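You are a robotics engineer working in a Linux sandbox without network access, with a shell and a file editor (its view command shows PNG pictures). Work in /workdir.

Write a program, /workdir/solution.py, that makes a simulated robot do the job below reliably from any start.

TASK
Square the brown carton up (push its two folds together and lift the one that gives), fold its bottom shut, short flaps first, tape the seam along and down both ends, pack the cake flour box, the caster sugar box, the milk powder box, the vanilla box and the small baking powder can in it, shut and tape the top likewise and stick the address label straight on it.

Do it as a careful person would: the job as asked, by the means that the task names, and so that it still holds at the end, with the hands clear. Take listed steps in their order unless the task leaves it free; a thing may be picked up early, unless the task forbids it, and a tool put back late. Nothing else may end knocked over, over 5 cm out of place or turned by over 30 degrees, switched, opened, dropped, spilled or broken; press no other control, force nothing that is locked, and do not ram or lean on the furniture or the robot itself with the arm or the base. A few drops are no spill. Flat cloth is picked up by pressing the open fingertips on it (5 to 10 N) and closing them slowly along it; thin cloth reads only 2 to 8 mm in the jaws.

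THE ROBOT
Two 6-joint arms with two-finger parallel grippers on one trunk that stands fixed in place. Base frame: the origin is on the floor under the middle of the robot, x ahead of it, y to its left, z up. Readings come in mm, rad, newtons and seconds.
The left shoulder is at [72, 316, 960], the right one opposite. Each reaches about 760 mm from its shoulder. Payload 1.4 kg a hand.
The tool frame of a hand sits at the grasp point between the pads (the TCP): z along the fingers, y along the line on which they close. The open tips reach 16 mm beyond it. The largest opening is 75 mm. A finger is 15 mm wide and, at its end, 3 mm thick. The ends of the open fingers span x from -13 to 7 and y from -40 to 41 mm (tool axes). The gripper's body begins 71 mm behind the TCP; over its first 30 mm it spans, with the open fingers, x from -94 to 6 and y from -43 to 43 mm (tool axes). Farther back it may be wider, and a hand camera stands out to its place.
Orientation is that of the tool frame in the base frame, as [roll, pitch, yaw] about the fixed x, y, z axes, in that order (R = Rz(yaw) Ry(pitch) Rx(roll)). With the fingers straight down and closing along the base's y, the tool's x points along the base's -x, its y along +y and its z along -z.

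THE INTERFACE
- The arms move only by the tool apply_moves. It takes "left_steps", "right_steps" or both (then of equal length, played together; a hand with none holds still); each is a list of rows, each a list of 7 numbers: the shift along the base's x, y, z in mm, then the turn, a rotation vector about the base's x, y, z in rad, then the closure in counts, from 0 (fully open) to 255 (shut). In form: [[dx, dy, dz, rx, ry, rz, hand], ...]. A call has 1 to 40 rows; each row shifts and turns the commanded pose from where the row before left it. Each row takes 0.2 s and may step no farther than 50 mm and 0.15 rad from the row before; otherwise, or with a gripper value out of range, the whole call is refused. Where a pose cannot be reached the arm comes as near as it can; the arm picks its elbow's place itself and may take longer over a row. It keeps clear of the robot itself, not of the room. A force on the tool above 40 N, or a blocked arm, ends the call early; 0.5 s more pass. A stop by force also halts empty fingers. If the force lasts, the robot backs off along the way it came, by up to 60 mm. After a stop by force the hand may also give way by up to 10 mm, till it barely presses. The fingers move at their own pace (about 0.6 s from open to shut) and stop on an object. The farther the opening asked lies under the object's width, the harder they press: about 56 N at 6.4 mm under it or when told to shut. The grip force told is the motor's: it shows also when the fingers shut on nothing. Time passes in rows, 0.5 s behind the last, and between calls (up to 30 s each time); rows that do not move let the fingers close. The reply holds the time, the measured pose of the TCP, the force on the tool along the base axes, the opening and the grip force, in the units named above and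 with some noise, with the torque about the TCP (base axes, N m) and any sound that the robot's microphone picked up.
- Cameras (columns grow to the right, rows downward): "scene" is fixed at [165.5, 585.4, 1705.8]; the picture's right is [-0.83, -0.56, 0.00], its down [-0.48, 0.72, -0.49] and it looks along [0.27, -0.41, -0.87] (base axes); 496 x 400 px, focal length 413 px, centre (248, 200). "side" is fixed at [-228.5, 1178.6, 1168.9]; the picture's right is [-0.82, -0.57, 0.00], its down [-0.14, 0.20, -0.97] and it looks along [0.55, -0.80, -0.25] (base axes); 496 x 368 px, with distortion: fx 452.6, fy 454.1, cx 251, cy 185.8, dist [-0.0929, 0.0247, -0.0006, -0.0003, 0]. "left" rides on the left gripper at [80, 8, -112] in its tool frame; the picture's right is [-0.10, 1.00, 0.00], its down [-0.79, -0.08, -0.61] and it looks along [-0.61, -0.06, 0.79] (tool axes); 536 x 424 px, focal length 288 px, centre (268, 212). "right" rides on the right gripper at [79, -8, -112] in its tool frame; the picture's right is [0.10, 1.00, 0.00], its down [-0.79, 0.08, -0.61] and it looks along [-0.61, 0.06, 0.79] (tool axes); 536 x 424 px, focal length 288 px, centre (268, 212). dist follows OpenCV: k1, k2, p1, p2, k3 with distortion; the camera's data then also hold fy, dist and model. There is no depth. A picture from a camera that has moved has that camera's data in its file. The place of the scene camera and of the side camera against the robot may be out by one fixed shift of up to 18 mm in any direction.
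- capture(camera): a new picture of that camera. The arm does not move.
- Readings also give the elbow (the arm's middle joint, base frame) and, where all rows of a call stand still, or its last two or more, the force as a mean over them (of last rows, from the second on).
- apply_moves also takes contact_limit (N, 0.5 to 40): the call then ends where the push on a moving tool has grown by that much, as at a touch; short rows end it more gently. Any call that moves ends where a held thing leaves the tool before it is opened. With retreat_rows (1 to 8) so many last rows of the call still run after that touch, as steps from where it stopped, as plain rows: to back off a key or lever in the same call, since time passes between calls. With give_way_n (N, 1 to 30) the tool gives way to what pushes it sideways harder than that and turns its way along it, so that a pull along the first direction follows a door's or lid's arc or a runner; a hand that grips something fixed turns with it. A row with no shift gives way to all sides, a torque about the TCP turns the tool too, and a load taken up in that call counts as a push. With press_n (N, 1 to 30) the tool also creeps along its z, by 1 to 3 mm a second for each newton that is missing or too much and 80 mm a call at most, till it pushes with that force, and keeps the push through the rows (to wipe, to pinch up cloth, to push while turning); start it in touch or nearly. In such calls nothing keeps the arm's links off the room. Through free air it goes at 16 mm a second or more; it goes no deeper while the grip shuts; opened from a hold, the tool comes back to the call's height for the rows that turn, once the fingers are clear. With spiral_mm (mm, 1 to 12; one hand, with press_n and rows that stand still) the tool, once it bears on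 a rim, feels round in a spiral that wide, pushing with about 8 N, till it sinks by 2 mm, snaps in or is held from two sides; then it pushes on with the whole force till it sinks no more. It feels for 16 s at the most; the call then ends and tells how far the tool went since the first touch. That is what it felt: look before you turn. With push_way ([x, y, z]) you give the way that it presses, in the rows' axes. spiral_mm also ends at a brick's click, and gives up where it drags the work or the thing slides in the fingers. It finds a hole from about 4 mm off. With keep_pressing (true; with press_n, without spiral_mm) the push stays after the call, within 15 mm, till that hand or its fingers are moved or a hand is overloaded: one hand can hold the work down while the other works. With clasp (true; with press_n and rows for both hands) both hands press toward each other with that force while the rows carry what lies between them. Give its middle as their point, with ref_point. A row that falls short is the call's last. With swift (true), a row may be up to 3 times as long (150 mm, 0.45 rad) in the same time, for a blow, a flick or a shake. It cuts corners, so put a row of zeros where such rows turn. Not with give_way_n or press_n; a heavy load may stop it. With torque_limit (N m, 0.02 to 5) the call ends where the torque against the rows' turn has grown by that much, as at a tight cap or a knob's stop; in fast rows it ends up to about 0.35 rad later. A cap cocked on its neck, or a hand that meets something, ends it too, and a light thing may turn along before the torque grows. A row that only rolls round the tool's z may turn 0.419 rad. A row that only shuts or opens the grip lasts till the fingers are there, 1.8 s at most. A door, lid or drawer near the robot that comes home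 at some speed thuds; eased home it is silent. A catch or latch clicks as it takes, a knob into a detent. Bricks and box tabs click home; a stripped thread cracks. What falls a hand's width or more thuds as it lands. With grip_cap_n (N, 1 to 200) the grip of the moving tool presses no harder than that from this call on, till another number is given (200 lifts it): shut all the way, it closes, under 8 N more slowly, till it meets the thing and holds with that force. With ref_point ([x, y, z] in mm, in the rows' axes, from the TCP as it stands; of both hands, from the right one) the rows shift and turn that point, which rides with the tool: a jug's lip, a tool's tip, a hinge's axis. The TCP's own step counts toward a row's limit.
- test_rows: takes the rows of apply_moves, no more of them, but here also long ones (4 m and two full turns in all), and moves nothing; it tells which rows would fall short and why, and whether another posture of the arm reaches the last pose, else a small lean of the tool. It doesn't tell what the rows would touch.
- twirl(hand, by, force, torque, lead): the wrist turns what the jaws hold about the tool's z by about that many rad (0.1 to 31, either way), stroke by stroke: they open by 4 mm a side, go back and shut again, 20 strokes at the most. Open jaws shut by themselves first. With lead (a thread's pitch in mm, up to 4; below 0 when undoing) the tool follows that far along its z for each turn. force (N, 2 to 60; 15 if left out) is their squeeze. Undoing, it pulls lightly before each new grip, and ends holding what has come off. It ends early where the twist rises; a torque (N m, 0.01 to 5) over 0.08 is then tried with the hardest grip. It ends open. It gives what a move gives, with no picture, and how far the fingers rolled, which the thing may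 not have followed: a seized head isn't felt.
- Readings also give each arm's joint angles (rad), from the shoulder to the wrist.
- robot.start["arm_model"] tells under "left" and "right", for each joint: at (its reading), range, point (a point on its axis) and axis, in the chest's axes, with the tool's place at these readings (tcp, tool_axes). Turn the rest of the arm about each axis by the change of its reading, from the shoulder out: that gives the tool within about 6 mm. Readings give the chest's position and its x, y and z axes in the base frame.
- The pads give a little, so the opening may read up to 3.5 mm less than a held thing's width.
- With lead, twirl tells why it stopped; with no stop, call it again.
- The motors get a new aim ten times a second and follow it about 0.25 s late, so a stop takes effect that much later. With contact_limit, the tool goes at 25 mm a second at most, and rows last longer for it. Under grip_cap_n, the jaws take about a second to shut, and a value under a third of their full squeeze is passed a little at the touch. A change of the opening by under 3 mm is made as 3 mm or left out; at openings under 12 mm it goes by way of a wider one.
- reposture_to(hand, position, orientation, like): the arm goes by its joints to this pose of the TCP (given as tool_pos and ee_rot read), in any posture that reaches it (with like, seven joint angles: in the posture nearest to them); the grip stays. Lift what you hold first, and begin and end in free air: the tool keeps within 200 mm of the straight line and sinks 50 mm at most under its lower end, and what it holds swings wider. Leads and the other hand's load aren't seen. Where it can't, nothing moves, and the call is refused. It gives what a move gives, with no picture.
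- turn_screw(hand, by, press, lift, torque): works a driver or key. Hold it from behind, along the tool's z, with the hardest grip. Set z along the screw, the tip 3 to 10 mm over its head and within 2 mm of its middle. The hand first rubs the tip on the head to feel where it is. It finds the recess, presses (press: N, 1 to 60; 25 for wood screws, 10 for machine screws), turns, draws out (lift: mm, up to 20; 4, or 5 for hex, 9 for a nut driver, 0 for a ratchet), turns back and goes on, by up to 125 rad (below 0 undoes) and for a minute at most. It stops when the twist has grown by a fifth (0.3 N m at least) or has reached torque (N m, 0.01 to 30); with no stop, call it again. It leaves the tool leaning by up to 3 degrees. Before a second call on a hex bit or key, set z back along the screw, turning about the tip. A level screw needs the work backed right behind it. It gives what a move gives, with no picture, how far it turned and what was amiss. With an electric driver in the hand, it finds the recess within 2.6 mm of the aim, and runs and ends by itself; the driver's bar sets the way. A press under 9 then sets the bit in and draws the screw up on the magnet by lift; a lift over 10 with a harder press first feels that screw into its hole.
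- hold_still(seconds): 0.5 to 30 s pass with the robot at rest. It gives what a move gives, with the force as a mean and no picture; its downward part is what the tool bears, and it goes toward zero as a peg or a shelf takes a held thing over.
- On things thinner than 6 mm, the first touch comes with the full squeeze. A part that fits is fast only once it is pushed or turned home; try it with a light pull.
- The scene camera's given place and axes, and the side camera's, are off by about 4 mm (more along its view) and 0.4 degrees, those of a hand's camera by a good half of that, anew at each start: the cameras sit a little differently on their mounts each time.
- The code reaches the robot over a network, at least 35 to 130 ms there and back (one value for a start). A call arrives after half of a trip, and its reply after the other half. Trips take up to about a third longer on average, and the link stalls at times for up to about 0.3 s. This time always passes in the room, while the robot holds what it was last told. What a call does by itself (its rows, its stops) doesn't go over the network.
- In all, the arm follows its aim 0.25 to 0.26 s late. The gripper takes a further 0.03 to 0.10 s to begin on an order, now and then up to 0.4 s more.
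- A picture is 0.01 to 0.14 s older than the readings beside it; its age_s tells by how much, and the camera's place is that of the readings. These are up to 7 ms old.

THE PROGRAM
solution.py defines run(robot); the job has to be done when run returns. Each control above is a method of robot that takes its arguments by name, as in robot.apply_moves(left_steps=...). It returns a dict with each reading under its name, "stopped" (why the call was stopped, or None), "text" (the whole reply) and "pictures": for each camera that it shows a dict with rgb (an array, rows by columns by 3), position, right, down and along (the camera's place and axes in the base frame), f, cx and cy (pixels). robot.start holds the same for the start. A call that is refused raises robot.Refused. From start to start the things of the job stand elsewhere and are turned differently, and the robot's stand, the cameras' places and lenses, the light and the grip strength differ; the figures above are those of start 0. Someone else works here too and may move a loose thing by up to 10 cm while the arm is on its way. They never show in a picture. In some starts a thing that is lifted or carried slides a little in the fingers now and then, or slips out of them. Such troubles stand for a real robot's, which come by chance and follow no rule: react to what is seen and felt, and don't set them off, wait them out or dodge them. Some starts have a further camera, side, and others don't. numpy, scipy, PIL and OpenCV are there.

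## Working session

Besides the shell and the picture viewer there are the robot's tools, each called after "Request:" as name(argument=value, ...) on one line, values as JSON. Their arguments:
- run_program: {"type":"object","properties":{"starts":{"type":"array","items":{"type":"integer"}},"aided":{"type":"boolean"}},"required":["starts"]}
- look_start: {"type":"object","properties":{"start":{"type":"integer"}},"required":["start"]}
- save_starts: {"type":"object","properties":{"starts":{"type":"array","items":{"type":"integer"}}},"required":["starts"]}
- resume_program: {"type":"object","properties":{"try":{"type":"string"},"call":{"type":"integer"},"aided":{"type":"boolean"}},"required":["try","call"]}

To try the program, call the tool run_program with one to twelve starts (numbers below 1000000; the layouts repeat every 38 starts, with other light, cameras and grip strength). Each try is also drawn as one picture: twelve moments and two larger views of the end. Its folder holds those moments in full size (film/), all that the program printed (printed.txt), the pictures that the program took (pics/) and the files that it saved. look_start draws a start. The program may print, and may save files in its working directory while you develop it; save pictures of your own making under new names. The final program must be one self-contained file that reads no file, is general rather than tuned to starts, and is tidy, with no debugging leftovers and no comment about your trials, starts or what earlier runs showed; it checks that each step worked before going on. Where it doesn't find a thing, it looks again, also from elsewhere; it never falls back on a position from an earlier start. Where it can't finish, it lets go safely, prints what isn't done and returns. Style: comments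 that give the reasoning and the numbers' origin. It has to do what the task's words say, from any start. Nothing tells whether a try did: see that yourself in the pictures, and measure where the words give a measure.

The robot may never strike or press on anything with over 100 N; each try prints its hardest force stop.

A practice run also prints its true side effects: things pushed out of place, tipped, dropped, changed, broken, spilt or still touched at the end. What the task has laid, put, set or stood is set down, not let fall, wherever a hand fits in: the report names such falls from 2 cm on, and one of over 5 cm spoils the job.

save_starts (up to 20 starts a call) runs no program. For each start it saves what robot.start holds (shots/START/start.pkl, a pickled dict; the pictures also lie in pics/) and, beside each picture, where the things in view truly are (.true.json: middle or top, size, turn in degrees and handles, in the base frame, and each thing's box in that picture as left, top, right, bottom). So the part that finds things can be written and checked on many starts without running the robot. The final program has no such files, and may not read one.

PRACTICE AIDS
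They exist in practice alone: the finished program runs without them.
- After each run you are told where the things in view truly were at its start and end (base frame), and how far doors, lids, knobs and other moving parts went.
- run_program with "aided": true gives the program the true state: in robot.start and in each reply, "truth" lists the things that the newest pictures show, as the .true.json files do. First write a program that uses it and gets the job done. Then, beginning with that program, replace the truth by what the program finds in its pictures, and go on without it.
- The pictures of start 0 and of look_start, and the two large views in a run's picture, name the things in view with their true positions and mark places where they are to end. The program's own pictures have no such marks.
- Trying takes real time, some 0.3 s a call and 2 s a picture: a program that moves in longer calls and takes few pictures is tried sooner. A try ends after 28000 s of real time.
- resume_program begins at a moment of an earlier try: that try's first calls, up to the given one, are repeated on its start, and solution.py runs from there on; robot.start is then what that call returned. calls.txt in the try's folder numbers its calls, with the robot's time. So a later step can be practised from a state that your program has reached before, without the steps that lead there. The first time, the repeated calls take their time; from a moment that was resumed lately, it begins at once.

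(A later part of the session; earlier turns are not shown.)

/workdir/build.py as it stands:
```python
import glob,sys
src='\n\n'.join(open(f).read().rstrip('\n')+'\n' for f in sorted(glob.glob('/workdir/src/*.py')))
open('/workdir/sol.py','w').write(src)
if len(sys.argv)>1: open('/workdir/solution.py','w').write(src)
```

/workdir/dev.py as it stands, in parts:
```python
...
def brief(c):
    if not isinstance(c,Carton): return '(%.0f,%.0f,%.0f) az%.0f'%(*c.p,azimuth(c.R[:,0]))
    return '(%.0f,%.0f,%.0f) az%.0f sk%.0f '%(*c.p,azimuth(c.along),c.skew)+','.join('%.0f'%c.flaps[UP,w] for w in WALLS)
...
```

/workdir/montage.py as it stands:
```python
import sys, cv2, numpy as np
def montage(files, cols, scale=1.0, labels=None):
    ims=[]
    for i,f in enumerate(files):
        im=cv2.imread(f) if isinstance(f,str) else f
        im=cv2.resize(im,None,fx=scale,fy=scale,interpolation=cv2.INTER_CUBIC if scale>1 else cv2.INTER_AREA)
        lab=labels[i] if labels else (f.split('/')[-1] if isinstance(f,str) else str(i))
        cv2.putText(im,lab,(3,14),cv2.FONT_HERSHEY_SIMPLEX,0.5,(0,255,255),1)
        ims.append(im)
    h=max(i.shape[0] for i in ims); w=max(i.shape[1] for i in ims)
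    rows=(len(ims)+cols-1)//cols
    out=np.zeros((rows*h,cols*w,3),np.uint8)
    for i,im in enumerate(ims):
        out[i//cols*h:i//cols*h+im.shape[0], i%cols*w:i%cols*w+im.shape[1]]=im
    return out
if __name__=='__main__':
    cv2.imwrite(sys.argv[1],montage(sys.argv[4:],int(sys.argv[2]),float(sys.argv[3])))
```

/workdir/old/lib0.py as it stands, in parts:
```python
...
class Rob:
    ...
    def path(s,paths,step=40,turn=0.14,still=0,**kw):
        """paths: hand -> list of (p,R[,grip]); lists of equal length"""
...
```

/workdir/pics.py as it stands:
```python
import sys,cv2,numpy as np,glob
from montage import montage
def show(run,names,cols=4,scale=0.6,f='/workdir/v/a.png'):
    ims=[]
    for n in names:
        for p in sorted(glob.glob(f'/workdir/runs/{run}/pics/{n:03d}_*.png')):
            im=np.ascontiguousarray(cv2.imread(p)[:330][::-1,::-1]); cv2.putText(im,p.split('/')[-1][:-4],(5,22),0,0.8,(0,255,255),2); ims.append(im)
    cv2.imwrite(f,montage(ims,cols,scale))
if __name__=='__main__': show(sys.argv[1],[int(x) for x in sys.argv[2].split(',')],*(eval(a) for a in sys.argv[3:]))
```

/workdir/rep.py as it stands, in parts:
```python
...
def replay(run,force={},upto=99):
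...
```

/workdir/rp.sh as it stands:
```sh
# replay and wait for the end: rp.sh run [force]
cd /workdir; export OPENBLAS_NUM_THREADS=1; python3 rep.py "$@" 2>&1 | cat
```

View /workdir/v/a.png

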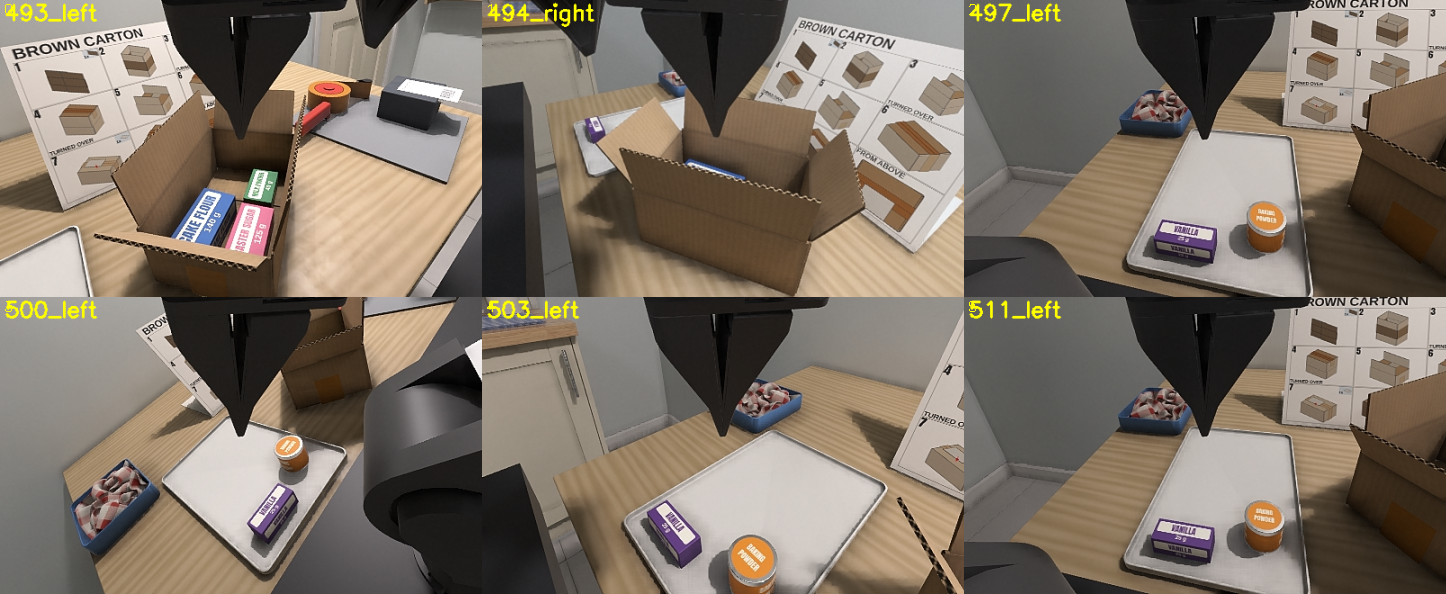

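```bash
cd /workdir && python3 pics.py 118_start301 62,63,94,95 2 1.2; ls runs/118_start301/pics/*.png | sed -n 28,70p | xargs -n1 basename | tr '\n' ' '; cat runs/rep_start301/log.txt | head -60 | cut -c1-220
```

```text
063_right.png 094_left.png 095_right.png 100_left.png 101_right.png 105_left.png 106_right.png 110_left.png 111_right.png 116_left.png 117_right.png 121_left.png 122_right.png 126_left.png 127_right.png 132_left.png 133_right.png 137_left.png 138_right.png 166_left.png 167_right.png 172_left.png 182_left.png 183_right.png 188_left.png 189_right.png 195_left.png 196_right.png 201_right.png 202_left.png 208_left.png 209_right.png 214_left.png 215_right.png 222_left.png 223_right.png 227_left.png 240_left.png 241_right.png 244_left.png 256_left.png 257_right.png 261_left.png == finding the things 40
{'leaflet': '(608,-13,743) az7', 'carton': '(435,-59,746) az91 sk2 0,0,0,0', 'tape gun': '(436,-339,781) az10', 'board': '(446,-416,743) az10', 'cake flour box': '(383,285,764) az4', 'caster sugar box': '(376,370,761) az
#57 release_gun:4 gun (547,-361,779) az-74 m0.95/1v 0s 
== readying the tape gun 57
#95 find_lying:2 carton (453,53,789) az85 sk36 0,0,0,0 m0.59/2v 11s 
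While trying to square the carton up: the carton sprang back out of square.
#101 find_lying:2 carton (451,53,787) az85 sk35 0,0,0,0 m0.59/2v 1s 
   low open_folds:2 (-10, 21, 33) -3
While trying to square the carton up: the hands have no room for the next step.
#106 find_lying:2 carton (451,54,787) az85 sk36 0,0,0,0 m0.57/2v 1s 
   low open_folds:2 (-10, 21, 33) -4
While trying to square the carton up: the hands have no room for the next step.
#111 find_lying:2 carton (451,55,787) az85 sk36 0,0,0,0 m0.57/2v 1s 
   low open_folds:2 (-10, 21, 33) -4
While trying to square the carton up: the hands have no room for the next step.
#117 find_lying:2 carton (451,55,787) az85 sk36 0,0,0,0 m0.56/2v 1s 
   low open_folds:2 (-10, 21, 33) -4
While trying to square the carton up: the hands have no room for the next step.
#122 find_lying:2 carton (451,54,787) az85 sk36 0,0,0,0 m0.58/2v 1s 
   low open_folds:2 (-10, 21, 33) -5
While trying to square the carton up: the hands have no room for the next step.
#127 find_lying:2 carton (451,52,787) az85 sk35 0,0,0,0 m0.57/2v 1s 
   low open_folds:2 (-10, 21, 33) -4
While trying to square the carton up: the hands have no room for the next step.
#133 find_lying:2 carton (451,52,787) az85 sk35 0,0,0,0 m0.57/2v 1s 
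   low open_folds:2 (-10, 21, 33) -3
While trying to square the carton up: the hands have no room for the next step.
   (pose off 299 at 137)
   (pose off 154 at 138)
#138 find_lying:2 carton (448,54,788) az88 sk34 0,0,0,0 m0.51/2v 1s 
   low open_folds:2 (-10, 21, 33) -11
While trying to square the carton up: the hands have no room for the next step.
   (pose off 55 at 166)
   (pose off 70 at 167)
#167 find_lying:2 carton (465,117,819) az91 sk92 0,0,0,0 m0.61/2v 11s 
== squaring the carton up 167
#183 handle:19 carton (412,49,867) az115 sk88 2,1,2,-1 m0.67/2v 2s 
== standing it up 183
END
```

View /workdir/v/a.png

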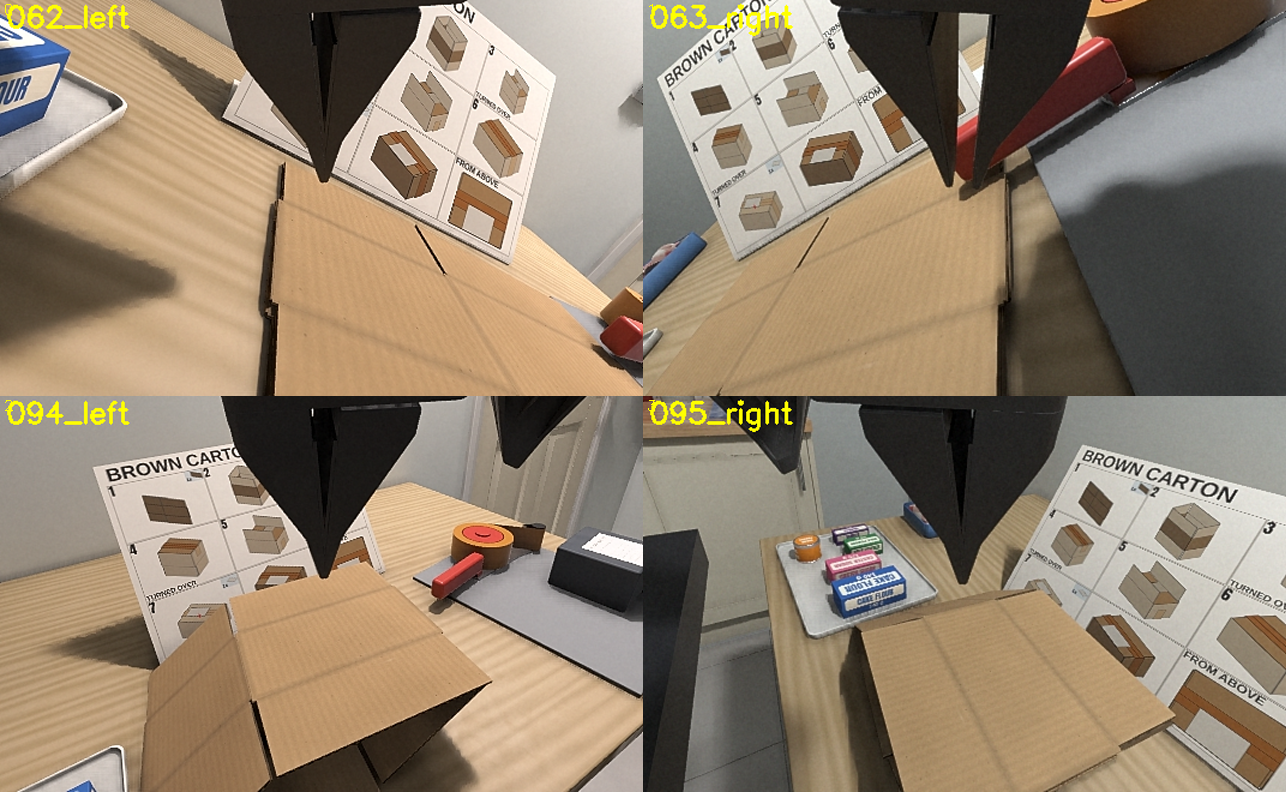

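```bash
cd /workdir && python3 build.py && time bash rp.sh 118_start304 "{}" 9 | tail -3; grep -n "" runs/rep_start304/log.txt | tail -42 | cut -c1-200; cat src/i_shut.py
```

```text
35:== taping the bottom 362
36:#378 find_rolled:2 carton (458,69,793) az125 sk92 -1,2,2,-1 m0.65/2v 2s 
37:   tape .............
38:== turning the carton over 383
39:#397 spread_long_flaps:14 carton (460,64,792) az113 sk92 -1,0,-7,-7 m0.60/2v 1s 
40:#410 splay_short_flaps:10 carton (464,67,795) az117 sk92 -33,-38,-8,-5 m0.56/2v 1s 
41:   c 414 pack:9 [14.]  the cake flour box is not where it was
42:While trying to pack the cake flour box: the cake flour box is not where it was.
43:#419 look_for:2 carton (465,67,794) az117 sk92 -34,-37,-7,-6 m0.55/2v 3s 
44:#422 look_beside:2 flour (479,533,763) az17 m0.76/1v 0s 
45:#446 pack:33 carton (466,68,793) az118 sk92 -35,-37,-6,-8 m0.57/2v 4s 
46:#471 pack:33 carton (465,68,793) az118 sk92 -36,-37,-6,-8 m0.57/2v 1s 
47:#485 act:7 carton (483,75,794) az134 sk92 -35,-37,-8,-7 m0.57/2v 2s 
48:#509 pack:33 carton (482,74,793) az134 sk92 -35,-37,-7,-8 m0.57/2v 1s 
49:#534 pack:33 carton (482,74,794) az134 sk92 -36,-37,-7,-8 m0.57/2v 1s 
50:#558 pack:33 carton (482,74,793) az134 sk92 -36,-37,-7,-8 m0.57/2v 1s 
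51:== packing 558
52:#571 act:7 carton (485,38,794) az126 sk92 -36,-38,-8,-7 m0.56/2v 2s 
53:#583 act:7 carton (484,38,794) az126 sk92 -35,-38,-8,-7 m0.56/2v 2s 
54:#596 act:7 carton (483,37,794) az126 sk92 -36,-38,-8,-7 m0.56/2v 2s 
55:   low ready_for_short_flaps:4 (46,) -7
56:While trying to bend a short flap: the hands have no room for the next step.
57:#605 attempt:10 carton (483,39,793) az126 sk92 -35,-38,-7,-8 m0.58/4v 5s 
58:#617 act:7 carton (483,37,794) az125 sk92 -35,-38,-8,-7 m0.56/2v 2s 
59:#630 act:7 carton (483,37,794) az125 sk92 -35,-38,-8,-7 m0.55/2v 2s 
60:#642 act:7 carton (482,37,794) az125 sk92 -35,-38,-8,-7 m0.56/2v 2s 
61:   low ready_for_short_flaps:4 (46,) -5
62:While trying to bend a short flap: the hands have no room for the next step.
63:#651 attempt:10 carton (482,39,793) az125 sk92 -35,-38,-7,-7 m0.58/4v 5s 
64:#664 act:7 carton (482,38,794) az124 sk92 -35,-38,-8,-7 m0.56/2v 2s 
65:#676 act:7 carton (481,38,794) az124 sk92 -35,-38,-8,-7 m0.56/2v 2s 
66:#689 act:7 carton (482,37,794) az123 sk92 -35,-38,-8,-7 m0.57/2v 2s 
67:   low ready_for_short_flaps:4 (46,) 0
68:#701 bend_short_flap:19 carton (479,43,792) az122 sk91 39,-28,-7,-7 m0.56/2v 2s 
69:#713 act:7 carton (474,37,792) az113 sk92 40,-28,-5,-6 m0.56/2v 2s 
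70:#726 bend_short_flap:19 carton (475,36,791) az112 sk92 40,40,-3,-9 m0.56/2v 1s 
71:#738 fold_short_flaps:14 carton (475,37,790) az112 sk92 73,76,-4,-12 m0.56/2v 1s 
72:#762 crease:32 carton (478,38,792) az112 sk92 87,91,44,-7 m0.54/2v 2s 
73:#778 crease:32 carton (477,39,791) az112 sk90 86,86,40,28 m0.57/2v 2s 
74:#791 flatten:26 carton (476,38,790) az112 sk90 86,87,39,47 m0.59/2v 1s 
75:== folding the top shut 791
76:END
# ----------------------------------------------------------------------------------------------
# Folding an end shut. Each flap is creased beyond its place and held, since it springs back.
# ----------------------------------------------------------------------------------------------
SHORT_TILTS = {LEFT: (22, 10, 34), RIGHT: (26, 36, 46)}
FLAT_ENOUGH = 84    # a long flap jams against the side of a short one that stands up more than this


def backstop(carton, hand, tilt, gap):
    """The fingertip on its end wall, just under the crease."""
    return short_flap_push(carton, hand, 0, tilt, gap, -14)


def short_flap_work(hand):
    def stages(carton, tilt):
        before = short_flap_push(carton, hand, min(carton.flaps[UP, hand], 0), tilt, 20, 61)
        pushes = [short_flap_push(carton, hand, angle, tilt) for angle in (45, 90, 120, 160)]
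        return [{hand: pose} for pose in (before, backstop(carton, hand, tilt, 15), *pushes)]

    return Work(stages, SHORT_TILTS[hand])


SHORT_FLAP = {hand: short_flap_work(hand) for hand in SIDE}


def ready_for_short_flaps(job):
    arrange(job, SHORT_FLAP.values(), shutting(job))
    for arm in job.arm.values():
        arm.grip, arm.touch = SHUT, TIP
    return job.carton, {hand: job.choose(SHORT_FLAP[hand])[0] for hand in SIDE}


def bend_short_flap(job, hand):
    """A fresh crease takes 3 N, and less than 1 N slides the carton: the other hand backs it.

    The flap is pushed down a little as well, or the two pushes would tip the carton.
    """
    (carton, tilts), other = ready_for_short_flaps(job), OTHER[hand]
    first, inward = carton.flaps[UP, hand], -SIDE[hand] * carton.along
    # Far out, the push is lightest on the empty carton; from a splayed flap the fingertip would slip there.
    out = 50 if job.packed else 61

    def stage(angle, gap=0.0, force=0.0):
        return {hand: (*short_flap_push(carton, hand, angle, tilts[hand], gap, out), force * (inward - 0.25 * Z)),
                other: (*backstop(carton, other, tilts[other], gap), -0.9 * force * inward)}

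    job.approach({either: pose[:2] for either, pose in stage(first, 24).items()})
    job.lead_both(stage(first, -2), speed=70, wait=1)
    angles = first + vec(0.035, 0.07, 0.19, 0.33, 0.53, 0.76, 1) * (92 - first)
    job.lead_both(*(stage(angle, -2, force) for angle, force in zip(angles, (2, 4.5, 5, 5, 3.5, 1.5, 0))), speed=50, wait=5)
    job.lead_both(stage(60), stage(35, 6), stage(25, 30), speed=90)
    job.locate(CARTON, carton.folded(**{hand: 42}))
    require(bent(job.carton, hand), "the flap did not keep its crease")


def bent(carton, hand):
    return carton.flaps[UP, hand] > 15


def fold_short_flaps(job, deep):
    """Once both are bent they are pushed on together, so that the pushes cancel."""
    carton, tilts = ready_for_short_flaps(job)

    def stage(angles, gap=0.0):
        return {hand: short_flap_push(carton, hand, angle, tilts[hand], gap)
                for hand, angle in zip(SIDE, np.broadcast_to(angles, 2))}

    first = [carton.flaps[UP, hand] for hand in SIDE]
    job.approach(stage(first, 22))
    job.lead_both(*map(stage, np.linspace(first, [deep, deep], 8)), speed=90, wait=2)
    job.pause(CREEP)
    rest = 0.55 * deep
    job.lead_both(*map(stage, np.linspace(deep, rest - 10, 5)[1:]), stage(rest - 10, 30), speed=90)
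    carton = job.locate(CARTON, carton.folded(left=rest, right=rest))
    require(min(carton.flaps[UP, hand] for hand in SIDE) > 35, "a short flap is not folded")


def end_pinch(carton, wall, angle):
    """The left jaws round a long flap's end: turned about the seam, they bend it without pushing the carton."""
    return flap_pinch(carton, wall, angle, 76 if wall == NEAR else 79, 98, 55)


# The far flap cannot go as far as the near one, for the hand would meet that.
CREASED_TO = {NEAR: (74, 70, 66), FAR: (54, 50, 46)}


def creasing(wall):
    def stages(carton, most):
        first = carton.flaps[UP, wall]
        return [{LEFT: backed(end_pinch(carton, wall, angle), by)}
                for angle, by in ((first, 50), (first, 0), (0.6 * most, 50), (0.5 * most, 0), (most, 0))]

    return Work(stages, CREASED_TO[wall])


CREASE = {wall: creasing(wall) for wall in (NEAR, FAR)}


def short_flap_hold(carton, twist, lean, height):
    """The right hand's sloping side across both short flaps, out of the near flap's way."""
    return sole_down(carton.top + 31 * carton.away + height * Z, rot(Z, twist) @ carton.away, lean)


HOLD_SHORT_FLAPS = Work(lambda carton, lean, twist: [{RIGHT: short_flap_hold(carton, twist, lean, up)} for up in (-6, 80)],
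                        (10, 15), (88, 80, 96))


def crease(job, wall):
    flaps = job.carton.flaps
    # Over the goods the short flaps cannot be creased enough to stay down: the right hand holds them.
    hold = max(flaps[UP, NEAR], flaps[UP, FAR]) < 20 and min(flaps[UP, hand] for hand in SIDE) < FLAT_ENOUGH
    arrange(job, [CREASE[wall]] + [HOLD_SHORT_FLAPS] * int(hold), [CREASE[FAR], FLATTEN, *TAPING])
    carton, arm, (most,) = job.carton, job.arm[LEFT], job.choose(CREASE[wall])
    first, rest = carton.flaps[UP, wall], 0.58 * most
    goals = {LEFT: backed(end_pinch(carton, wall, first), 48)}
    if hold:
        lean, twist = job.choose(HOLD_SHORT_FLAPS)
        job.arm[RIGHT].grip, job.arm[RIGHT].touch = SHUT, SOLE
        job.approach({RIGHT: short_flap_hold(carton, twist, lean, 62)})
        job.lead(RIGHT, short_flap_hold(carton, twist, lean, 35), (*short_flap_hold(carton, twist, lean, -6), -4 * Z),
                 speed=60, wait=1)
        job.note(CARTON, carton.folded(left=90, right=90))
        goals[RIGHT] = job.arm[RIGHT].aim
    arm.grip, arm.touch = jaws(32), 0 * Z
    job.approach(goals, still=(RIGHT,))
    job.lead(LEFT, end_pinch(carton, wall, first), speed=70, wait=1)
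    job.grip({LEFT: SHUT}, wait=5)
    require(1 < arm.width < 6, "the fingers missed the flap")
    # Pressing down with 5 N keeps the carton on the table.
    angles = np.linspace(first, most, 9)
    job.lead(LEFT, *((*end_pinch(carton, wall, angle), -5 * Z) for angle in angles[:5]), speed=60, wait=int(hold))
    if hold:
        job.lead(RIGHT, (*short_flap_hold(carton, twist, lean, 10), 0 * Z), short_flap_hold(carton, twist, lean, 80), speed=100)
        job.travel({RIGHT: PARKED[RIGHT]})
    job.lead(LEFT, *(end_pinch(carton, wall, angle) for angle in angles[5:]), speed=60, wait=1)
    job.pause(CREEP / 2)
    job.lead(LEFT, end_pinch(carton, wall, (most + rest) / 2), (*end_pinch(carton, wall, rest), 0 * Z), speed=70)
    job.grip({LEFT: jaws(30)}, wait=3)
    job.lead(LEFT, backed(end_pinch(carton, wall, rest), 50))
    job.locate(CARTON, job.carton.folded(**{wall: 0.5 * most}))
    require(creased(job.carton, wall), "the flap did not keep its crease")


def creased(carton, wall):
    """Pressed from above, two flaps that both stand steeper than some 30 degrees lock under the hand."""
    return carton.flaps[UP, wall] > (33 if wall == NEAR else 16)


def long_flap_press(carton, twist, height, aside=0.0, dip=0.0):
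    """The left hand's sloping side across the edges of both long flaps, its far end dipped by so many degrees."""
    middle = carton.top + 55 * carton.along + aside * carton.away + height * Z
    return with_point(middle, rot(carton.along, dip) @ sole_down(middle, rot(Z, twist) @ carton.away, 15)[1], SOLE)


DIP, MET = 22, 56    # dipped so far, the hand meets the near flap when the far one is at this angle
FLATTEN = Work(lambda carton, twist: [{LEFT: long_flap_press(carton, twist, *place)}
                                      for place in ((100, 12, DIP), (46, -20, DIP), (0,), (75,))], (15, 5, 25))


def flatten(job):
    """Press both long flaps right down, so that they spring back no farther than the jaws can span.

    Under a level hand the edges of steep flaps stick, and the carton slides or tips. So the hand is dipped and follows the
    far edge's arc; then it follows the near edge's, while the far one slides down its slope.
    """
    arrange(job, [FLATTEN], TAPING)
    carton, arm, (twist,) = job.carton, job.arm[LEFT], job.choose(FLATTEN)
    near, far = carton.flaps[UP, NEAR], carton.flaps[UP, FAR]

    def stage(angles, dip, force, above=0.0):
        aside, slope = FLAP * (sind(angles[0]) - sind(62) + max(sind(MET) - sind(angles[1]), 0)), sind(dip) / cosd(dip)
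        height = max(FLAP * cosd(angle) + slope * (s * FLAP * (1 - sind(angle)) - aside) for s, angle in zip((-1, 1), angles))
        # The sloping side is hollow by 10 mm.
        return *long_flap_press(carton, twist, height - 10 + above, aside, dip), -force * Z

    arm.grip, arm.touch = SHUT, SOLE
    job.approach({LEFT: stage((near, far), DIP, 0, 28)[:2]})
    job.lead(LEFT, stage((near, far), DIP, 1), speed=40, wait=1)
    job.lead(LEFT, stage((near, (far + MET) / 2), DIP, 5), stage((near, MET), DIP, 5), stage((62, 66), 15, 10),
             (*long_flap_press(carton, twist, 0), -13 * Z), speed=25, wait=1)
    job.pause(CREEP)
    short = arm.point(SOLE)[2] - carton.top[2]
    job.lead(LEFT, *((*long_flap_press(carton, twist, height), -force * Z) for height, force in ((25, 3), (45, 0), (75, 0))),
             speed=70)
    require(short < 20, "the long flaps stuck under the hand")
    job.locate(CARTON, carton.folded(near=50, far=50, left=88, right=88))


def shutting(job):
    """All that is done to an end, for which one place is best."""
    return [*SHORT_FLAP.values(), *CREASE.values(), FLATTEN, *TAPING] + [HOLD_SHORT_FLAPS] * bool(job.packed)


def fold_shut(job, deep):
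    """Short flaps first, bent in to deep degrees, then the long ones."""
    for hand in SIDE:
        job.attempt("bend a short flap", lambda: bend_short_flap(job, hand), done=lambda: bent(job.carton, hand))
    job.attempt("fold the short flaps", lambda: fold_short_flaps(job, deep))
    # The near flap comes up once more, in case folding the far one has pushed it back.
    for wall in (NEAR, FAR, NEAR):
        if not creased(job.carton, wall):
            job.attempt("fold a long flap", lambda: crease(job, wall), done=lambda: creased(job.carton, wall))
    job.attempt("press the long flaps down", lambda: flatten(job))
real	3m14.112s
user	0m34.175s
sys	0m0.616s
```

```bash
cd /workdir && ls runs/118_start304/pics/*.png | xargs -n1 basename | awk -F_ '$1>=556 && $1<=730' | tr '\n' ' '; cat rep.py; cat dev.py
```

```text
557_left.png 558_right.png 563_left.png 564_right.png 570_left.png 571_right.png 575_left.png 576_right.png 582_left.png 583_right.png 588_left.png 589_right.png 595_left.png 596_right.png 600_left.png 601_right.png 604_left.png 605_right.png 609_left.png 610_right.png 616_left.png 617_right.png 622_left.png 623_right.png 629_left.png 630_right.png 634_left.png 635_right.png 641_left.png 642_right.png 646_left.png 647_right.png 650_left.png 651_right.png 656_left.png 657_right.png 663_left.png 664_right.png 668_left.png 669_right.png 675_left.png 676_right.png 680_left.png 681_right.png 688_left.png 689_right.png 693_left.png 694_right.png 700_left.png 701_right.png 705_left.png 706_right.png 712_left.png 713_right.png 717_right.png 718_left.png 725_left.png 726_right.png 730_left.png # replay of a self-contained run from its saved pictures: the arms go where aimed, pictures come as recorded
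import sys,os,glob,json,pickle,importlib.util,time
import numpy as np
np.set_printoptions(precision=1,suppress=True,linewidth=170)
import dev, sol
from dev import brief, bare, where, MER
from sol import *
dev.MOVES=open("/dev/null","w")
class End(Exception): pass
TRIAL=[]
stays0=sol.stays
def _stays(*a):
    # try the computed verdict in a child; if the recorded pictures then don't follow, take the other one
    v=stays0(*a)
    if TRIAL: os.write(TRIAL[0],b'k'); TRIAL.clear()
    r,w=os.pipe(); sys.stdout.flush()
    if os.fork()==0: os.close(r); TRIAL[:]=w,3; return v
    os.close(w)
    if os.read(r,1): os._exit(0)
    print('   (flipped verdict at %d to %s)'%(J.link.n,not v)); return not v
sol.stays=_stays
class Link:
    def __init__(s,run):
        s.dir=glob.glob(f'/workdir/runs/{run}*')[0]; n=s.dir.split('start')[-1]
        s.start=pickle.load(open(f'/workdir/shots/{n}/start.pkl','rb')); s.truth={}; s.last={}; s.n=0; s.clock=0
        s.files=sorted((int(os.path.basename(f).split('_')[0]),f) for f in glob.glob(s.dir+'/pics/*.png')); s.files=[f for f in s.files if f[0]]
        s.mount={}
        for h in SIDE:
            a=Arm(h,s.start); v=View(s.start['pictures'][h]); p,R=a.read_pose; s.mount[h]=R.T@(v.p-p),R.T@v.R
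    def hold_still(s,seconds): pass
    def peek(s,hand):
        if not s.files: raise End('no more pictures')
        n,f=s.files[0]
        if hand not in os.path.basename(f) and TRIAL: os._exit(3)
        if hand not in os.path.basename(f): raise End('diverged at %s, wanted %s'%(f,hand))
        d=json.load(open(f[:-3]+'json')); d['rgb']=cv2.imread(f)[...,::-1]; return d
    def capture(s,camera):
        d=s.peek(camera); s.n=s.files.pop(0)[0]; return dict(pictures={camera:d})
class Rep(Job):
    def send(s,rows,**k):
        for h in rows:
            a=s.arm[h]; a.grip=rows[h][-1][2]; a.command=rows[h][-1][:2]; a.q=a.reading_for(a.aim); a.read_pose=pose_at(h,a.q); a.width=75*(1-a.grip/255)
            if a.held is not None and len(a.held)>4 and a.grip==SHUT: a.width=40 if h==LEFT else 22*(TAPE_GUN not in s.things)
        s.heard='rip'
    def settle(s,*a,**k): pass
    def restate(s,a): a.astray=False
    def look(s,h):
        v=View(s.link.peek(h)); a=s.arm[h]; m=s.link.mount[h]; R=v.R@m[1].T; a.read_pose=v.p-R@m[0],R; a.q=joints_for(h,*a.read_pose)[0]
        e=np.linalg.norm(a.pose()[0]-a.aim[0])
        if e>25 and s.things: print('   (pose off %.0f at %d)'%(e,s.link.files[0][0]))
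        if TRIAL:
            if e>90: os._exit(3)
            TRIAL[1]-=1
            if TRIAL[1]<0: os.write(TRIAL[0],b'k'); TRIAL.clear()
        return Job.look(s,h)
PHYS=('fingers missed','not on the folds','slipped','did not give','did not go down','ran off','caught the feeder')
FORCE={}
def _require(good,t):
    f=sys._getframe(1).f_code.co_name
    if any(w in str(t) for w in PHYS):
        for (lo,hi),w in list(FORCE.items()):
            if w in t and lo<=J.link.n<=hi: del FORCE[lo,hi]; raise Trouble(t)
    elif not good: raise Trouble(t)
sol.require=_require; sol.has_gun=lambda a:True; sol.has_good=lambda j,n:not any(lo<=j.link.n<=hi and 'missed it' in w for (lo,hi),w in LOST.items())
LOST={}
def forced(name):
    f0=getattr(sol,name)
    def f(job,*a):
        r=f0(job,*a)
        for (lo,hi),w in list(FORCE.items()):
            if w==name and lo<=job.link.n<=hi: del FORCE[lo,hi]; raise Trouble('forced '+name)
        return r
    setattr(sol,name,f)
forced('tape_up_wall')
def replay(run,force={},upto=99):
    global J
    FORCE.update(force); LOST.update(force); out='/workdir/runs/rep_start'+run.split('start')[-1]; os.makedirs(out,exist_ok=True); os.chdir(out); dev.MOVES=open('moves.txt','w')
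    sys.stdout=open('log.txt','w',buffering=1); J=job=Rep(Link(run))
    try:
        for k,(name,step) in enumerate(STEPS[:upto]):
            dev.VIEWS.clear(); step(job); print('==',name,job.link.n)
            if k==0: dev.record('survey',job); print({n:brief(t) for n,t in job.things.items()})
    except (End,Trouble) as e: print('END',repr(e))
    else: print('END')
    if TRIAL: os.write(TRIAL[0],b'k')
def calibrated(run):
    """job after look_round, and a function giving any recorded view"""
    global J
    J=job=Rep(Link(run)); files=list(job.link.files); look_round(job)
    def view(n,width=0):
        job.link.files=[f for f in files if f[0]>=n]; h=LEFT if 'left' in os.path.basename(job.link.files[0][1]) else RIGHT
        o=job.arm[OTHER[h]]; o.aim=PARKED[OTHER[h]]; job.arm[h].width=width; th,job.things=job.things,{}
        v=job.look(h); job.things=th; v.tool=job.arm[h].pose(); return v
    return job,view
if __name__=='__main__': replay(sys.argv[1],*map(eval,sys.argv[2:]))
# development harness: runs sol.STEPS with logging against the truth, checkpoints, saved views
import sys,pickle,os,glob,time,traceback
import numpy as np
np.set_printoptions(precision=1,suppress=True,linewidth=170)
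import sol
from scipy.optimize import least_squares
cv2=sol.cv2; cv2.setNumThreads(1)
from sol import *
KNOWN=('clock','left_','right_','chest','left joints allow','right joints allow','stops so far')
OPT=dict(override=False,verbose=False,scene=False)
class Link:
    def __init__(s,robot,n=0): s.r=robot; s.start=robot.start; s.Refused=robot.Refused; s.n=n; s.truth={}; s.last={}; s.clock=robot.start.get('clock',0)
    def __getattr__(s,name):
        f=getattr(s.r,name)
        def call(**kw):
            try: r=f(**kw)
            except Exception as e: print('   ! refused',s.n,where(),str(e)[:200]); raise
            s.n+=1; s.clock=r.get('clock',s.clock)
            if name=='capture': s.last={t['name']:t for t in r.get('truth') or []}; s.truth.update(s.last)
            else:
                s.truth={}
                x=[l for l in r['text'].split('\n') if not l.startswith(KNOWN)]
                if x: print('   !',s.n,where(),' | '.join(x)[:200],file=MOVES if all(l.startswith('heard: rip') or l=='heard: snap' for l in x) else sys.stdout)
            return r
        return call
SKIP={'call','send','play','follow','lead','lead_both','shift','grip','travel','settle','pictures','locate','locate_with','bring','approach','look','confirm','where','_follow','_locate','_look','_confirm','<lambda>','<listcomp>','<dictcomp>','_require','require','_choose','choose','go','_send'}
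def where():
    f=sys._getframe(1)
    while f.f_back and f.f_code.co_name in SKIP: f=f.f_back
    return '%s:%d'%(f.f_code.co_name,f.f_lineno-f.f_code.co_firstlineno)
FR=[np.zeros(3),np.eye(3)]
def to_arm(p): return FR[1]@vec(*p)+FR[0]
TNAME={CAN:'small baking powder can',TAPE_GUN:'red tape gun',**{n:n for n in (FLOUR,SUGAR,MILK,VANILLA,ADDRESS)}}
def fit_frame(job,T):
    P=[(vec(*T[t]['centre']),job.things[n].p,n) for n,t in TNAME.items() if t in T and n in job.things]
    if 'brown carton' in T: w=job.carton.wall(NEAR); P.append((vec(*T['brown carton']['centre']),w[0]+1.75*w[1],CARTON))
    r=lambda x:np.ravel([(rot(Z,x[2]+1e-9)@a-b)[:2]+x[:2] for a,b,_ in P])
    x=least_squares(r,np.zeros(3),loss='soft_l1').x; FR[:]=vec(*x[:2],0),rot(Z,x[2]+1e-9)
    print('frame',x,' '.join('%s(%.0f,%.0f)'%(p[2].split()[-2 if 'box' in p[2] else -1],*e) for p,e in zip(P,r(x).reshape(-1,2))))
def variants(c): return [c,c.ends_swapped(),c.faces_swapped(),c.faces_swapped().ends_swapped()]
WN={'front':NEAR,'back':FAR,'left':LEFT,'right':RIGHT}
def true_carton(T,guess):
    obs=[((UP if n.split()[3]=='bottom' else DOWN,WN[n.split()[2]]),to_arm(t['pivot']),FR[1]@vec(*t['axis']),t['now']) for n,t in T.items() if n.endswith('flap')]
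    if len(obs)<2: return None
    w=[T['brown carton '+n]['now'] if n!='back wall' else 180-T['brown carton '+n]['now'] for n in ('left wall','right wall','back wall') if 'brown carton '+n in T]
    best=None
    for k,g in enumerate(variants(guess)):
        c=g.but(skew=w[0] if w else g.skew,flaps={**g.flaps,**{o[0]:o[3] for o in obs}})
        def res(x):
            d=c.changed(x); o=[]
            for (e,wl),p,a,_ in obs:
                cr,way,n=d.flap(wl,0,e); o+=[cr+1.75*n-p,60*(cross(n,way)-a)]
            return np.r_[np.ravel(o),x[3:]*.005]
        s=least_squares(res,np.zeros(6)); cost=np.linalg.norm(s.x[3:])/57+np.abs(s.fun).max()/20
        if best is None or cost<best[0]:
            t=variants(c.changed(s.x))[k]; mark=variants(g.but(flaps={**dict.fromkeys(FLAPS,0),**{o[0]:1 for o in obs}}))[k]
            t.seen=[key for key in FLAPS if mark.flaps[key]]; t.has_skew=bool(w); t.res=np.abs(s.fun).max(); best=cost,t
    return best[1]
def true_thing(name,T,guess):
    if name==CARTON: return true_carton(T,guess)
    t=T.get(TNAME.get(name))
    if t:
        per=90 if name in(TAPE_GUN,ADDRESS) else 180; d=(t['yaw']+azimuth(FR[1][:,0])-azimuth(guess.R[:,0])+per/2)%per-per/2
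        o=guess.at(to_arm(t['centre']),rot(Z,d+1e-9)@guess.R); o.tilt=t.get('tilt'); return o
def brief(c):
    if not isinstance(c,Carton): return '(%.0f,%.0f,%.0f) az%.0f'%(*c.p,azimuth(c.R[:,0]))
    return '(%.0f,%.0f,%.0f) az%.0f sk%.0f '%(*c.p,azimuth(c.along),c.skew)+','.join('%.0f'%c.flaps[UP,w] for w in WALLS)
def differ(c,t):
    e=(c.p-t.p); r=np.degrees(rotvec(c.R@t.R.T))
    if not isinstance(c,Carton): return 'd(%.0f,%.0f,%.0f) yaw%.1f tilt%s'%(*e,r[2],t.tilt),np.abs(e[:2]).max()>9 or abs(r[2])>6
    f=[c.flaps[UP,w]-t.flaps[UP,w] if (UP,w) in t.seen else None for w in WALLS]
    low=[t.flaps[k] for k in t.seen if k[0]==DOWN and abs(t.flaps[k]-c.flaps[k])>5]
    return ('d(%.0f,%.0f,%.0f) r(%.0f,%.0f,%.1f) '%(*e,*r)+('sk%.0f '%(c.skew-t.skew) if t.has_skew else '')+','.join('?' if v is None else '%.0f'%v for v in f)+(' low%s'%low if low else ''),
            np.abs(e).max()>9 or abs(r[2])>4 or abs(c.skew-t.skew)>6 or max(abs(v or 0) for v in f)>9)
def bare(v):
    v=copy(v); v.__dict__={k:x for k,x in v.__dict__.items() if k not in('gradients','edge_maps')}; v.colour_maps={}; return v
VIEWS=[]
look0=Robot.look
def _look(s,hand):
    v=look0(s,hand); v.truth=s.link.last; v.n=s.link.n; v.tool=s.arm[hand].pose(); v.width=s.arm[hand].width; v.hold=s.hold; VIEWS.append(v)
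    if sys._getframe(1).f_code.co_name in('measure_hold','pack','lay_label','take_label','test'): pickle.dump(dict(views=[bare(v)],things=dict(s.things),frame=list(FR),where=where(),packed=list(s.packed)),open('shot_%04d.pkl'%s.link.n,'wb'))
    return v
Robot.look=_look
def record(kind,job,**k):
    things={n:t for n,t in job.things.items()}
    pickle.dump(dict(views=[bare(v) for v in VIEWS],things=things,frame=list(FR),where=where(),**k),open('%s_%04d.pkl'%(kind,job.link.n),'wb'))
merit0=sol.merit; MER=[]
def _merit(*a): m=merit0(*a); MER.append(m); return m
sol.merit=_merit
locate0=Job.locate
def _locate(s,name,*g,**k):
    VIEWS.clear(); MER.clear(); guess=g[0] if g else s.things[name]; t0=time.process_time()
    try: c=locate0(s,name,*g,**k); err=None
    except Trouble as e: c,err=guess,e
    t1=time.process_time()-t0
    if OPT['scene']: s.link.capture(camera='scene')
    t=true_thing(name,s.link.truth,c); d,bad=differ(c,t) if t else ('',False)
    print('#%d %s %s %s m%.2f/%dv %.0fs %s%s'%(s.link.n,where(),name.split()[-2 if 'box' in name else -1],brief(c),max(MER or [0]),len(VIEWS),t1,d,' BAD' if bad or err else ''))
    record('loc',s,name=name,guesses=g or (guess,),result=c,true=t)
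    if OPT['override'] and t and (bad or err):
        s.note(name,t); return t
    if err: raise err
    return c
Job.locate=_locate
confirm0=Job.confirm
def _confirm(s,name,*hands):
    VIEWS.clear(); MER.clear(); c=s.things[name]; err=None
    try: confirm0(s,name,*hands)
    except Trouble as e: err=e
    t=true_thing(name,s.link.truth,c); d,bad=differ(c,t) if t else ('',False)
    if err or bad or OPT['verbose']: print('   c',s.link.n,where(),np.round(np.array(MER)*100),d,err or '')
    record('con',s,name=name,true=t,merit=list(MER))
    if err and not(OPT['override'] and not bad): raise err
Job.confirm=_confirm
follow0=Robot.follow
def _follow(s,paths,*a,**k):
    try: follow0(s,paths,*a,**k)
    finally:
        o=''
        for h in paths:
            m=s.arm[h]; p,R=m.pose(); o+=' %s%s e%s r%s F%s w%.1f'%(h[0],np.int32(np.round(m.point(m.touch))),np.int32(np.round(m.point(m.touch)-m.aim[0]-m.aim[1]@m.touch)),np.int32(np.round(np.degrees(rotvec(R@m.aim[1].T)))),np.int32(np.round(m.force)),m.width)
        print(s.link.n,where(),o,file=MOVES)
Robot.follow=_follow
send0=Robot.send; LAG=[]
def _send(s,commands,**k):
    try: send0(s,commands,**k)
    finally:
        for h in commands:
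            a=s.arm[h]; LAG.append(dict(n=s.link.n,where=where(),hand=h,rows=np.float32([joints_for(h,*c[:2])[0] for c in commands[h]]),q=a.q,way=a.way.copy(),bias=a.bias.copy(),load=a.load,push=a.push,touch=a.touch,force=a.force,aim=a.reading_for(a.aim),stopped=s.reading.get('stopped')))
Robot.send=_send
tape0=sol.tape_on
def _tape(views,points,across,normal):
    r=tape0(views,points,across,normal); print('   tape',''.join('#' if x else '.' for x in r),end='\n' if normal[2]<.5 or sys._getframe(1).f_code.co_name=='find_rolled' else '')
    pickle.dump(dict(views=[bare(v) for v in views],args=(points,across,normal)),open('tape_%04d_%d.pkl'%(views[-1].n,normal[2]>.5),'wb')); return r
sol.tape_on=_tape
hold0=sol.measure_hold
def _hold(job):
    MER.clear(); hold0(job); p,R=job.hold; g=hold_of(GUN,gun_grasp(GUN)); d=p+R@ROLLER-g[0]-g[1]@ROLLER
    print('   hold',job.link.n,'m%.2f'%max(MER),d,file=MOVES if np.abs(d).max()<8 and max(MER)>.3 else sys.stdout)
sol.measure_hold=_hold
label0=sol.measure_label
def _label(job):
    VIEWS.clear(); MER.clear()
    try: r=label0(job); print('   label',job.link.n,'m%.2f/%dv'%(max(MER),len(VIEWS)),r[0]-job.hold[0],np.degrees(rotvec(r[1]@job.hold[1].T))); return r
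    finally: record('lab',job)
sol.measure_label=_label
inside0=sol.look_inside
def _inside(job,name):
    VIEWS.clear(); MER.clear(); inside0(job,name); r=name in job.packed; t=job.link.last.get(TNAME[name]); c=job.carton
    print('   inside',job.link.n,name.split()[-2],r,'m%.2f/%dv'%(max(MER),len(VIEWS)),t and ((to_arm(t['centre'])-slot(c,name).p)@np.column_stack([c.along,c.away,Z]),t.get('tilt')))
    record('ins',job,name=name,packed=list(job.packed)); return r
sol.look_inside=_inside
choose0=Job.choose
def _choose(s,work,thing=None):
    e,c=s.best_choice(work,thing or s.carton)
    if e<3: print('   low',where(),c,round(e))
    return choose0(s,work,thing)
Job.choose=_choose
def save_ck(job,k):
    job.grip({h:a.grip for h,a in job.arm.items()},wait=1)
    d={a:b for a,b in job.__dict__.items() if a not in('link','reading')}
    pickle.dump((job.link.n,d,list(FR)),open('ck_%d.pkl'%k,'wb')); print('== ck%d call %d t%.0f'%(k,job.link.n,job.link.clock))
def begin(robot,frm=None,**opt):
    global MOVES
    OPT.update(opt); sys.stdout=open('log.txt','w',buffering=1); MOVES=open('moves.txt','w',buffering=1)
    if frm is None: return Job(Link(robot)),0
    run_,k=frm; n,d,fr=pickle.load(open(glob.glob(f'/workdir/runs/{run_}*')[0]+f'/ck_{k}.pkl','rb')); FR[:]=fr
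    L=Link(robot,n); L.start=pickle.load(open('/workdir/shots/0/start.pkl','rb')); job=Job(L); job.__dict__.update(d); job.reading=robot.start
    for h,a in job.arm.items():
        old=a.read_pose[0]; a.read(robot.start); assert np.linalg.norm(old-a.read_pose[0])<8,'RESUME MISMATCH'
    return job,k
def main(robot,frm=None,upto=99,steps=None,**opt):
    job,k0=begin(robot,frm,**opt)
    for k,(name,step) in enumerate(STEPS):
        if k<k0 or k>=upto or (steps and k not in steps): continue
        t=time.process_time(); VIEWS.clear(); MER.clear()
        try: step(job)
        except Exception as e:
            print('FAILED',name,repr(e),[f'{f.name}:{f.lineno}' for f in traceback.extract_tb(sys.exc_info()[2])][1:]); job.link.capture(camera='scene'); break
        finally:
            pickle.dump(LAG,open('lag.pkl','wb'))
            if k==0:
                T={t['name']:t for t in robot.start.get('truth',[])}
                for v in VIEWS: T.update(v.truth)
                if T and CARTON in job.things: fit_frame(job,T)
                record('survey',job); print('edge',job.table_edge,'views',len(VIEWS),'carton',CARTON in job.things and brief(job.carton))
        print('-- %s cpu %.0fs'%(name,time.process_time()-t),end=' '); save_ck(job,k+1)
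    return job
def adopt(robot,run,n):
    """a job for a resumed self-contained run: calibration from its replay, the arms as they now read"""
    job,_=begin(robot); job.link.n=n; job.__dict__.update(pickle.load(open('/workdir/old/cal_%s.pkl'%run,'rb'))); job.doubted={}
    for a in job.arm.values(): a.read(robot.start); a.aim=a.pose(); a.command=a.read_pose; a.grip=jaws(a.width)
    return job
```

```bash
cd /workdir && python3 pics.py 118_start304 575,576,582,583,705,706 3 0.9; cat > /tmp/r304.py <<'EOF'
import sys; sys.path.insert(0,'/workdir')
import rep, sol, dev, pickle
from sol import *
c0=sol.clasping
def _c(job,states,wall,height,asides):
    n,act=c0(job,states,wall,height,asides)
    print('   clasp',dev.brief(states[-1]),wall,height,asides,n,len(states))
    if job.link.n in (571,): pickle.dump({a:b for a,b in job.__dict__.items() if a not in('link','reading')},open('/workdir/old/job304.pkl','wb'))
    return n,act
sol.clasping=_c
rep.replay('118_start304',{},9)
EOF
export OPENBLAS_NUM_THREADS=1; python3 /tmp/r304.py 2>&1 | cat; grep -B0 -A1 clasp runs/rep_start304/log.txt | cut -c1-150
```

```text
   clasp (490,20,865) az148 sk87 90,90,90,90 right 20 (6, 6) 4 4
   clasp (490,20,865) az-125 sk87 90,90,90,90 near 20 (6, 6) 10 10
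#292 act:7 carton (493,26,863) az-122 sk87 90,90,90,90 m0.51/2v 1s 
   clasp (490,20,863) az-65 sk87 90,90,90,90 left 20 (6, 6) 6 6
#305 act:7 carton (488,21,863) az-63 sk88 90,90,90,90 m0.52/2v 1s 
--
   clasp (478,80,793) az130 sk92 -36,-37,-6,-8 right 5 (0, 0) 0 3
   clasp (478,80,793) az130 sk92 -36,-37,-6,-8 near 10 (0, 0) 3 3
#485 act:7 carton (483,75,794) az134 sk92 -35,-37,-8,-7 m0.57/2v 3s 
--
   clasp (478,40,793) az110 sk92 -36,-37,-7,-8 right 5 (0, 0) 0 4
   clasp (478,40,793) az110 sk92 -36,-37,-7,-8 near 10 (0, 0) 4 4
#571 act:7 carton (485,38,794) az126 sk92 -36,-38,-8,-7 m0.56/2v 2s 
   clasp (478,40,794) az110 sk92 -36,-38,-8,-7 right 5 (0, 0) 0 4
   clasp (478,40,794) az110 sk92 -36,-38,-8,-7 near 10 (0, 0) 4 4
#583 act:7 carton (484,38,794) az126 sk92 -35,-38,-8,-7 m0.56/2v 2s 
   clasp (478,40,794) az110 sk92 -35,-38,-8,-7 right 5 (0, 0) 0 4
   clasp (478,40,794) az110 sk92 -35,-38,-8,-7 near 10 (0, 0) 4 4
#596 act:7 carton (483,37,794) az126 sk92 -36,-38,-8,-7 m0.56/2v 2s 
--
   clasp (478,40,793) az110 sk92 -35,-38,-7,-8 right 5 (0, 0) 0 3
   clasp (478,40,793) az110 sk92 -35,-38,-7,-8 near 10 (0, 0) 3 3
#617 act:7 carton (483,37,794) az125 sk92 -35,-38,-8,-7 m0.56/2v 2s 
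   clasp (478,40,794) az110 sk92 -35,-38,-8,-7 right 5 (0, 0) 0 3
   clasp (478,40,794) az110 sk92 -35,-38,-8,-7 near 10 (0, 0) 3 3
#630 act:7 carton (483,37,794) az125 sk92 -35,-38,-8,-7 m0.55/2v 2s 
   clasp (478,40,794) az110 sk92 -35,-38,-8,-7 right 5 (0, 0) 0 3
   clasp (478,40,794) az110 sk92 -35,-38,-8,-7 near 10 (0, 0) 3 3
#642 act:7 carton (482,37,794) az125 sk92 -35,-38,-8,-7 m0.56/2v 2s 
--
   clasp (478,40,793) az110 sk92 -35,-38,-7,-7 right 5 (0, 0) 0 3
   clasp (478,40,793) az110 sk92 -35,-38,-7,-7 near 10 (0, 0) 3 3
#664 act:7 carton (482,38,794) az124 sk92 -35,-38,-8,-7 m0.56/2v 2s 
   clasp (478,40,794) az110 sk92 -35,-38,-8,-7 right 5 (0, 0) 0 3
   clasp (478,40,794) az110 sk92 -35,-38,-8,-7 near 10 (0, 0) 3 3
#676 act:7 carton (481,38,794) az124 sk92 -35,-38,-8,-7 m0.56/2v 2s 
   clasp (478,40,794) az110 sk92 -35,-38,-8,-7 right 5 (0, 0) 0 3
   clasp (478,40,794) az110 sk92 -35,-38,-8,-7 near 10 (0, 0) 3 3
#689 act:7 carton (482,37,794) az123 sk92 -35,-38,-8,-7 m0.57/2v 2s 
--
   clasp (478,40,792) az110 sk91 39,-28,-7,-7 right 5 (0, 0) 3 3
#713 act:7 carton (474,37,792) az113 sk92 40,-28,-5,-6 m0.56/2v 2s 
```

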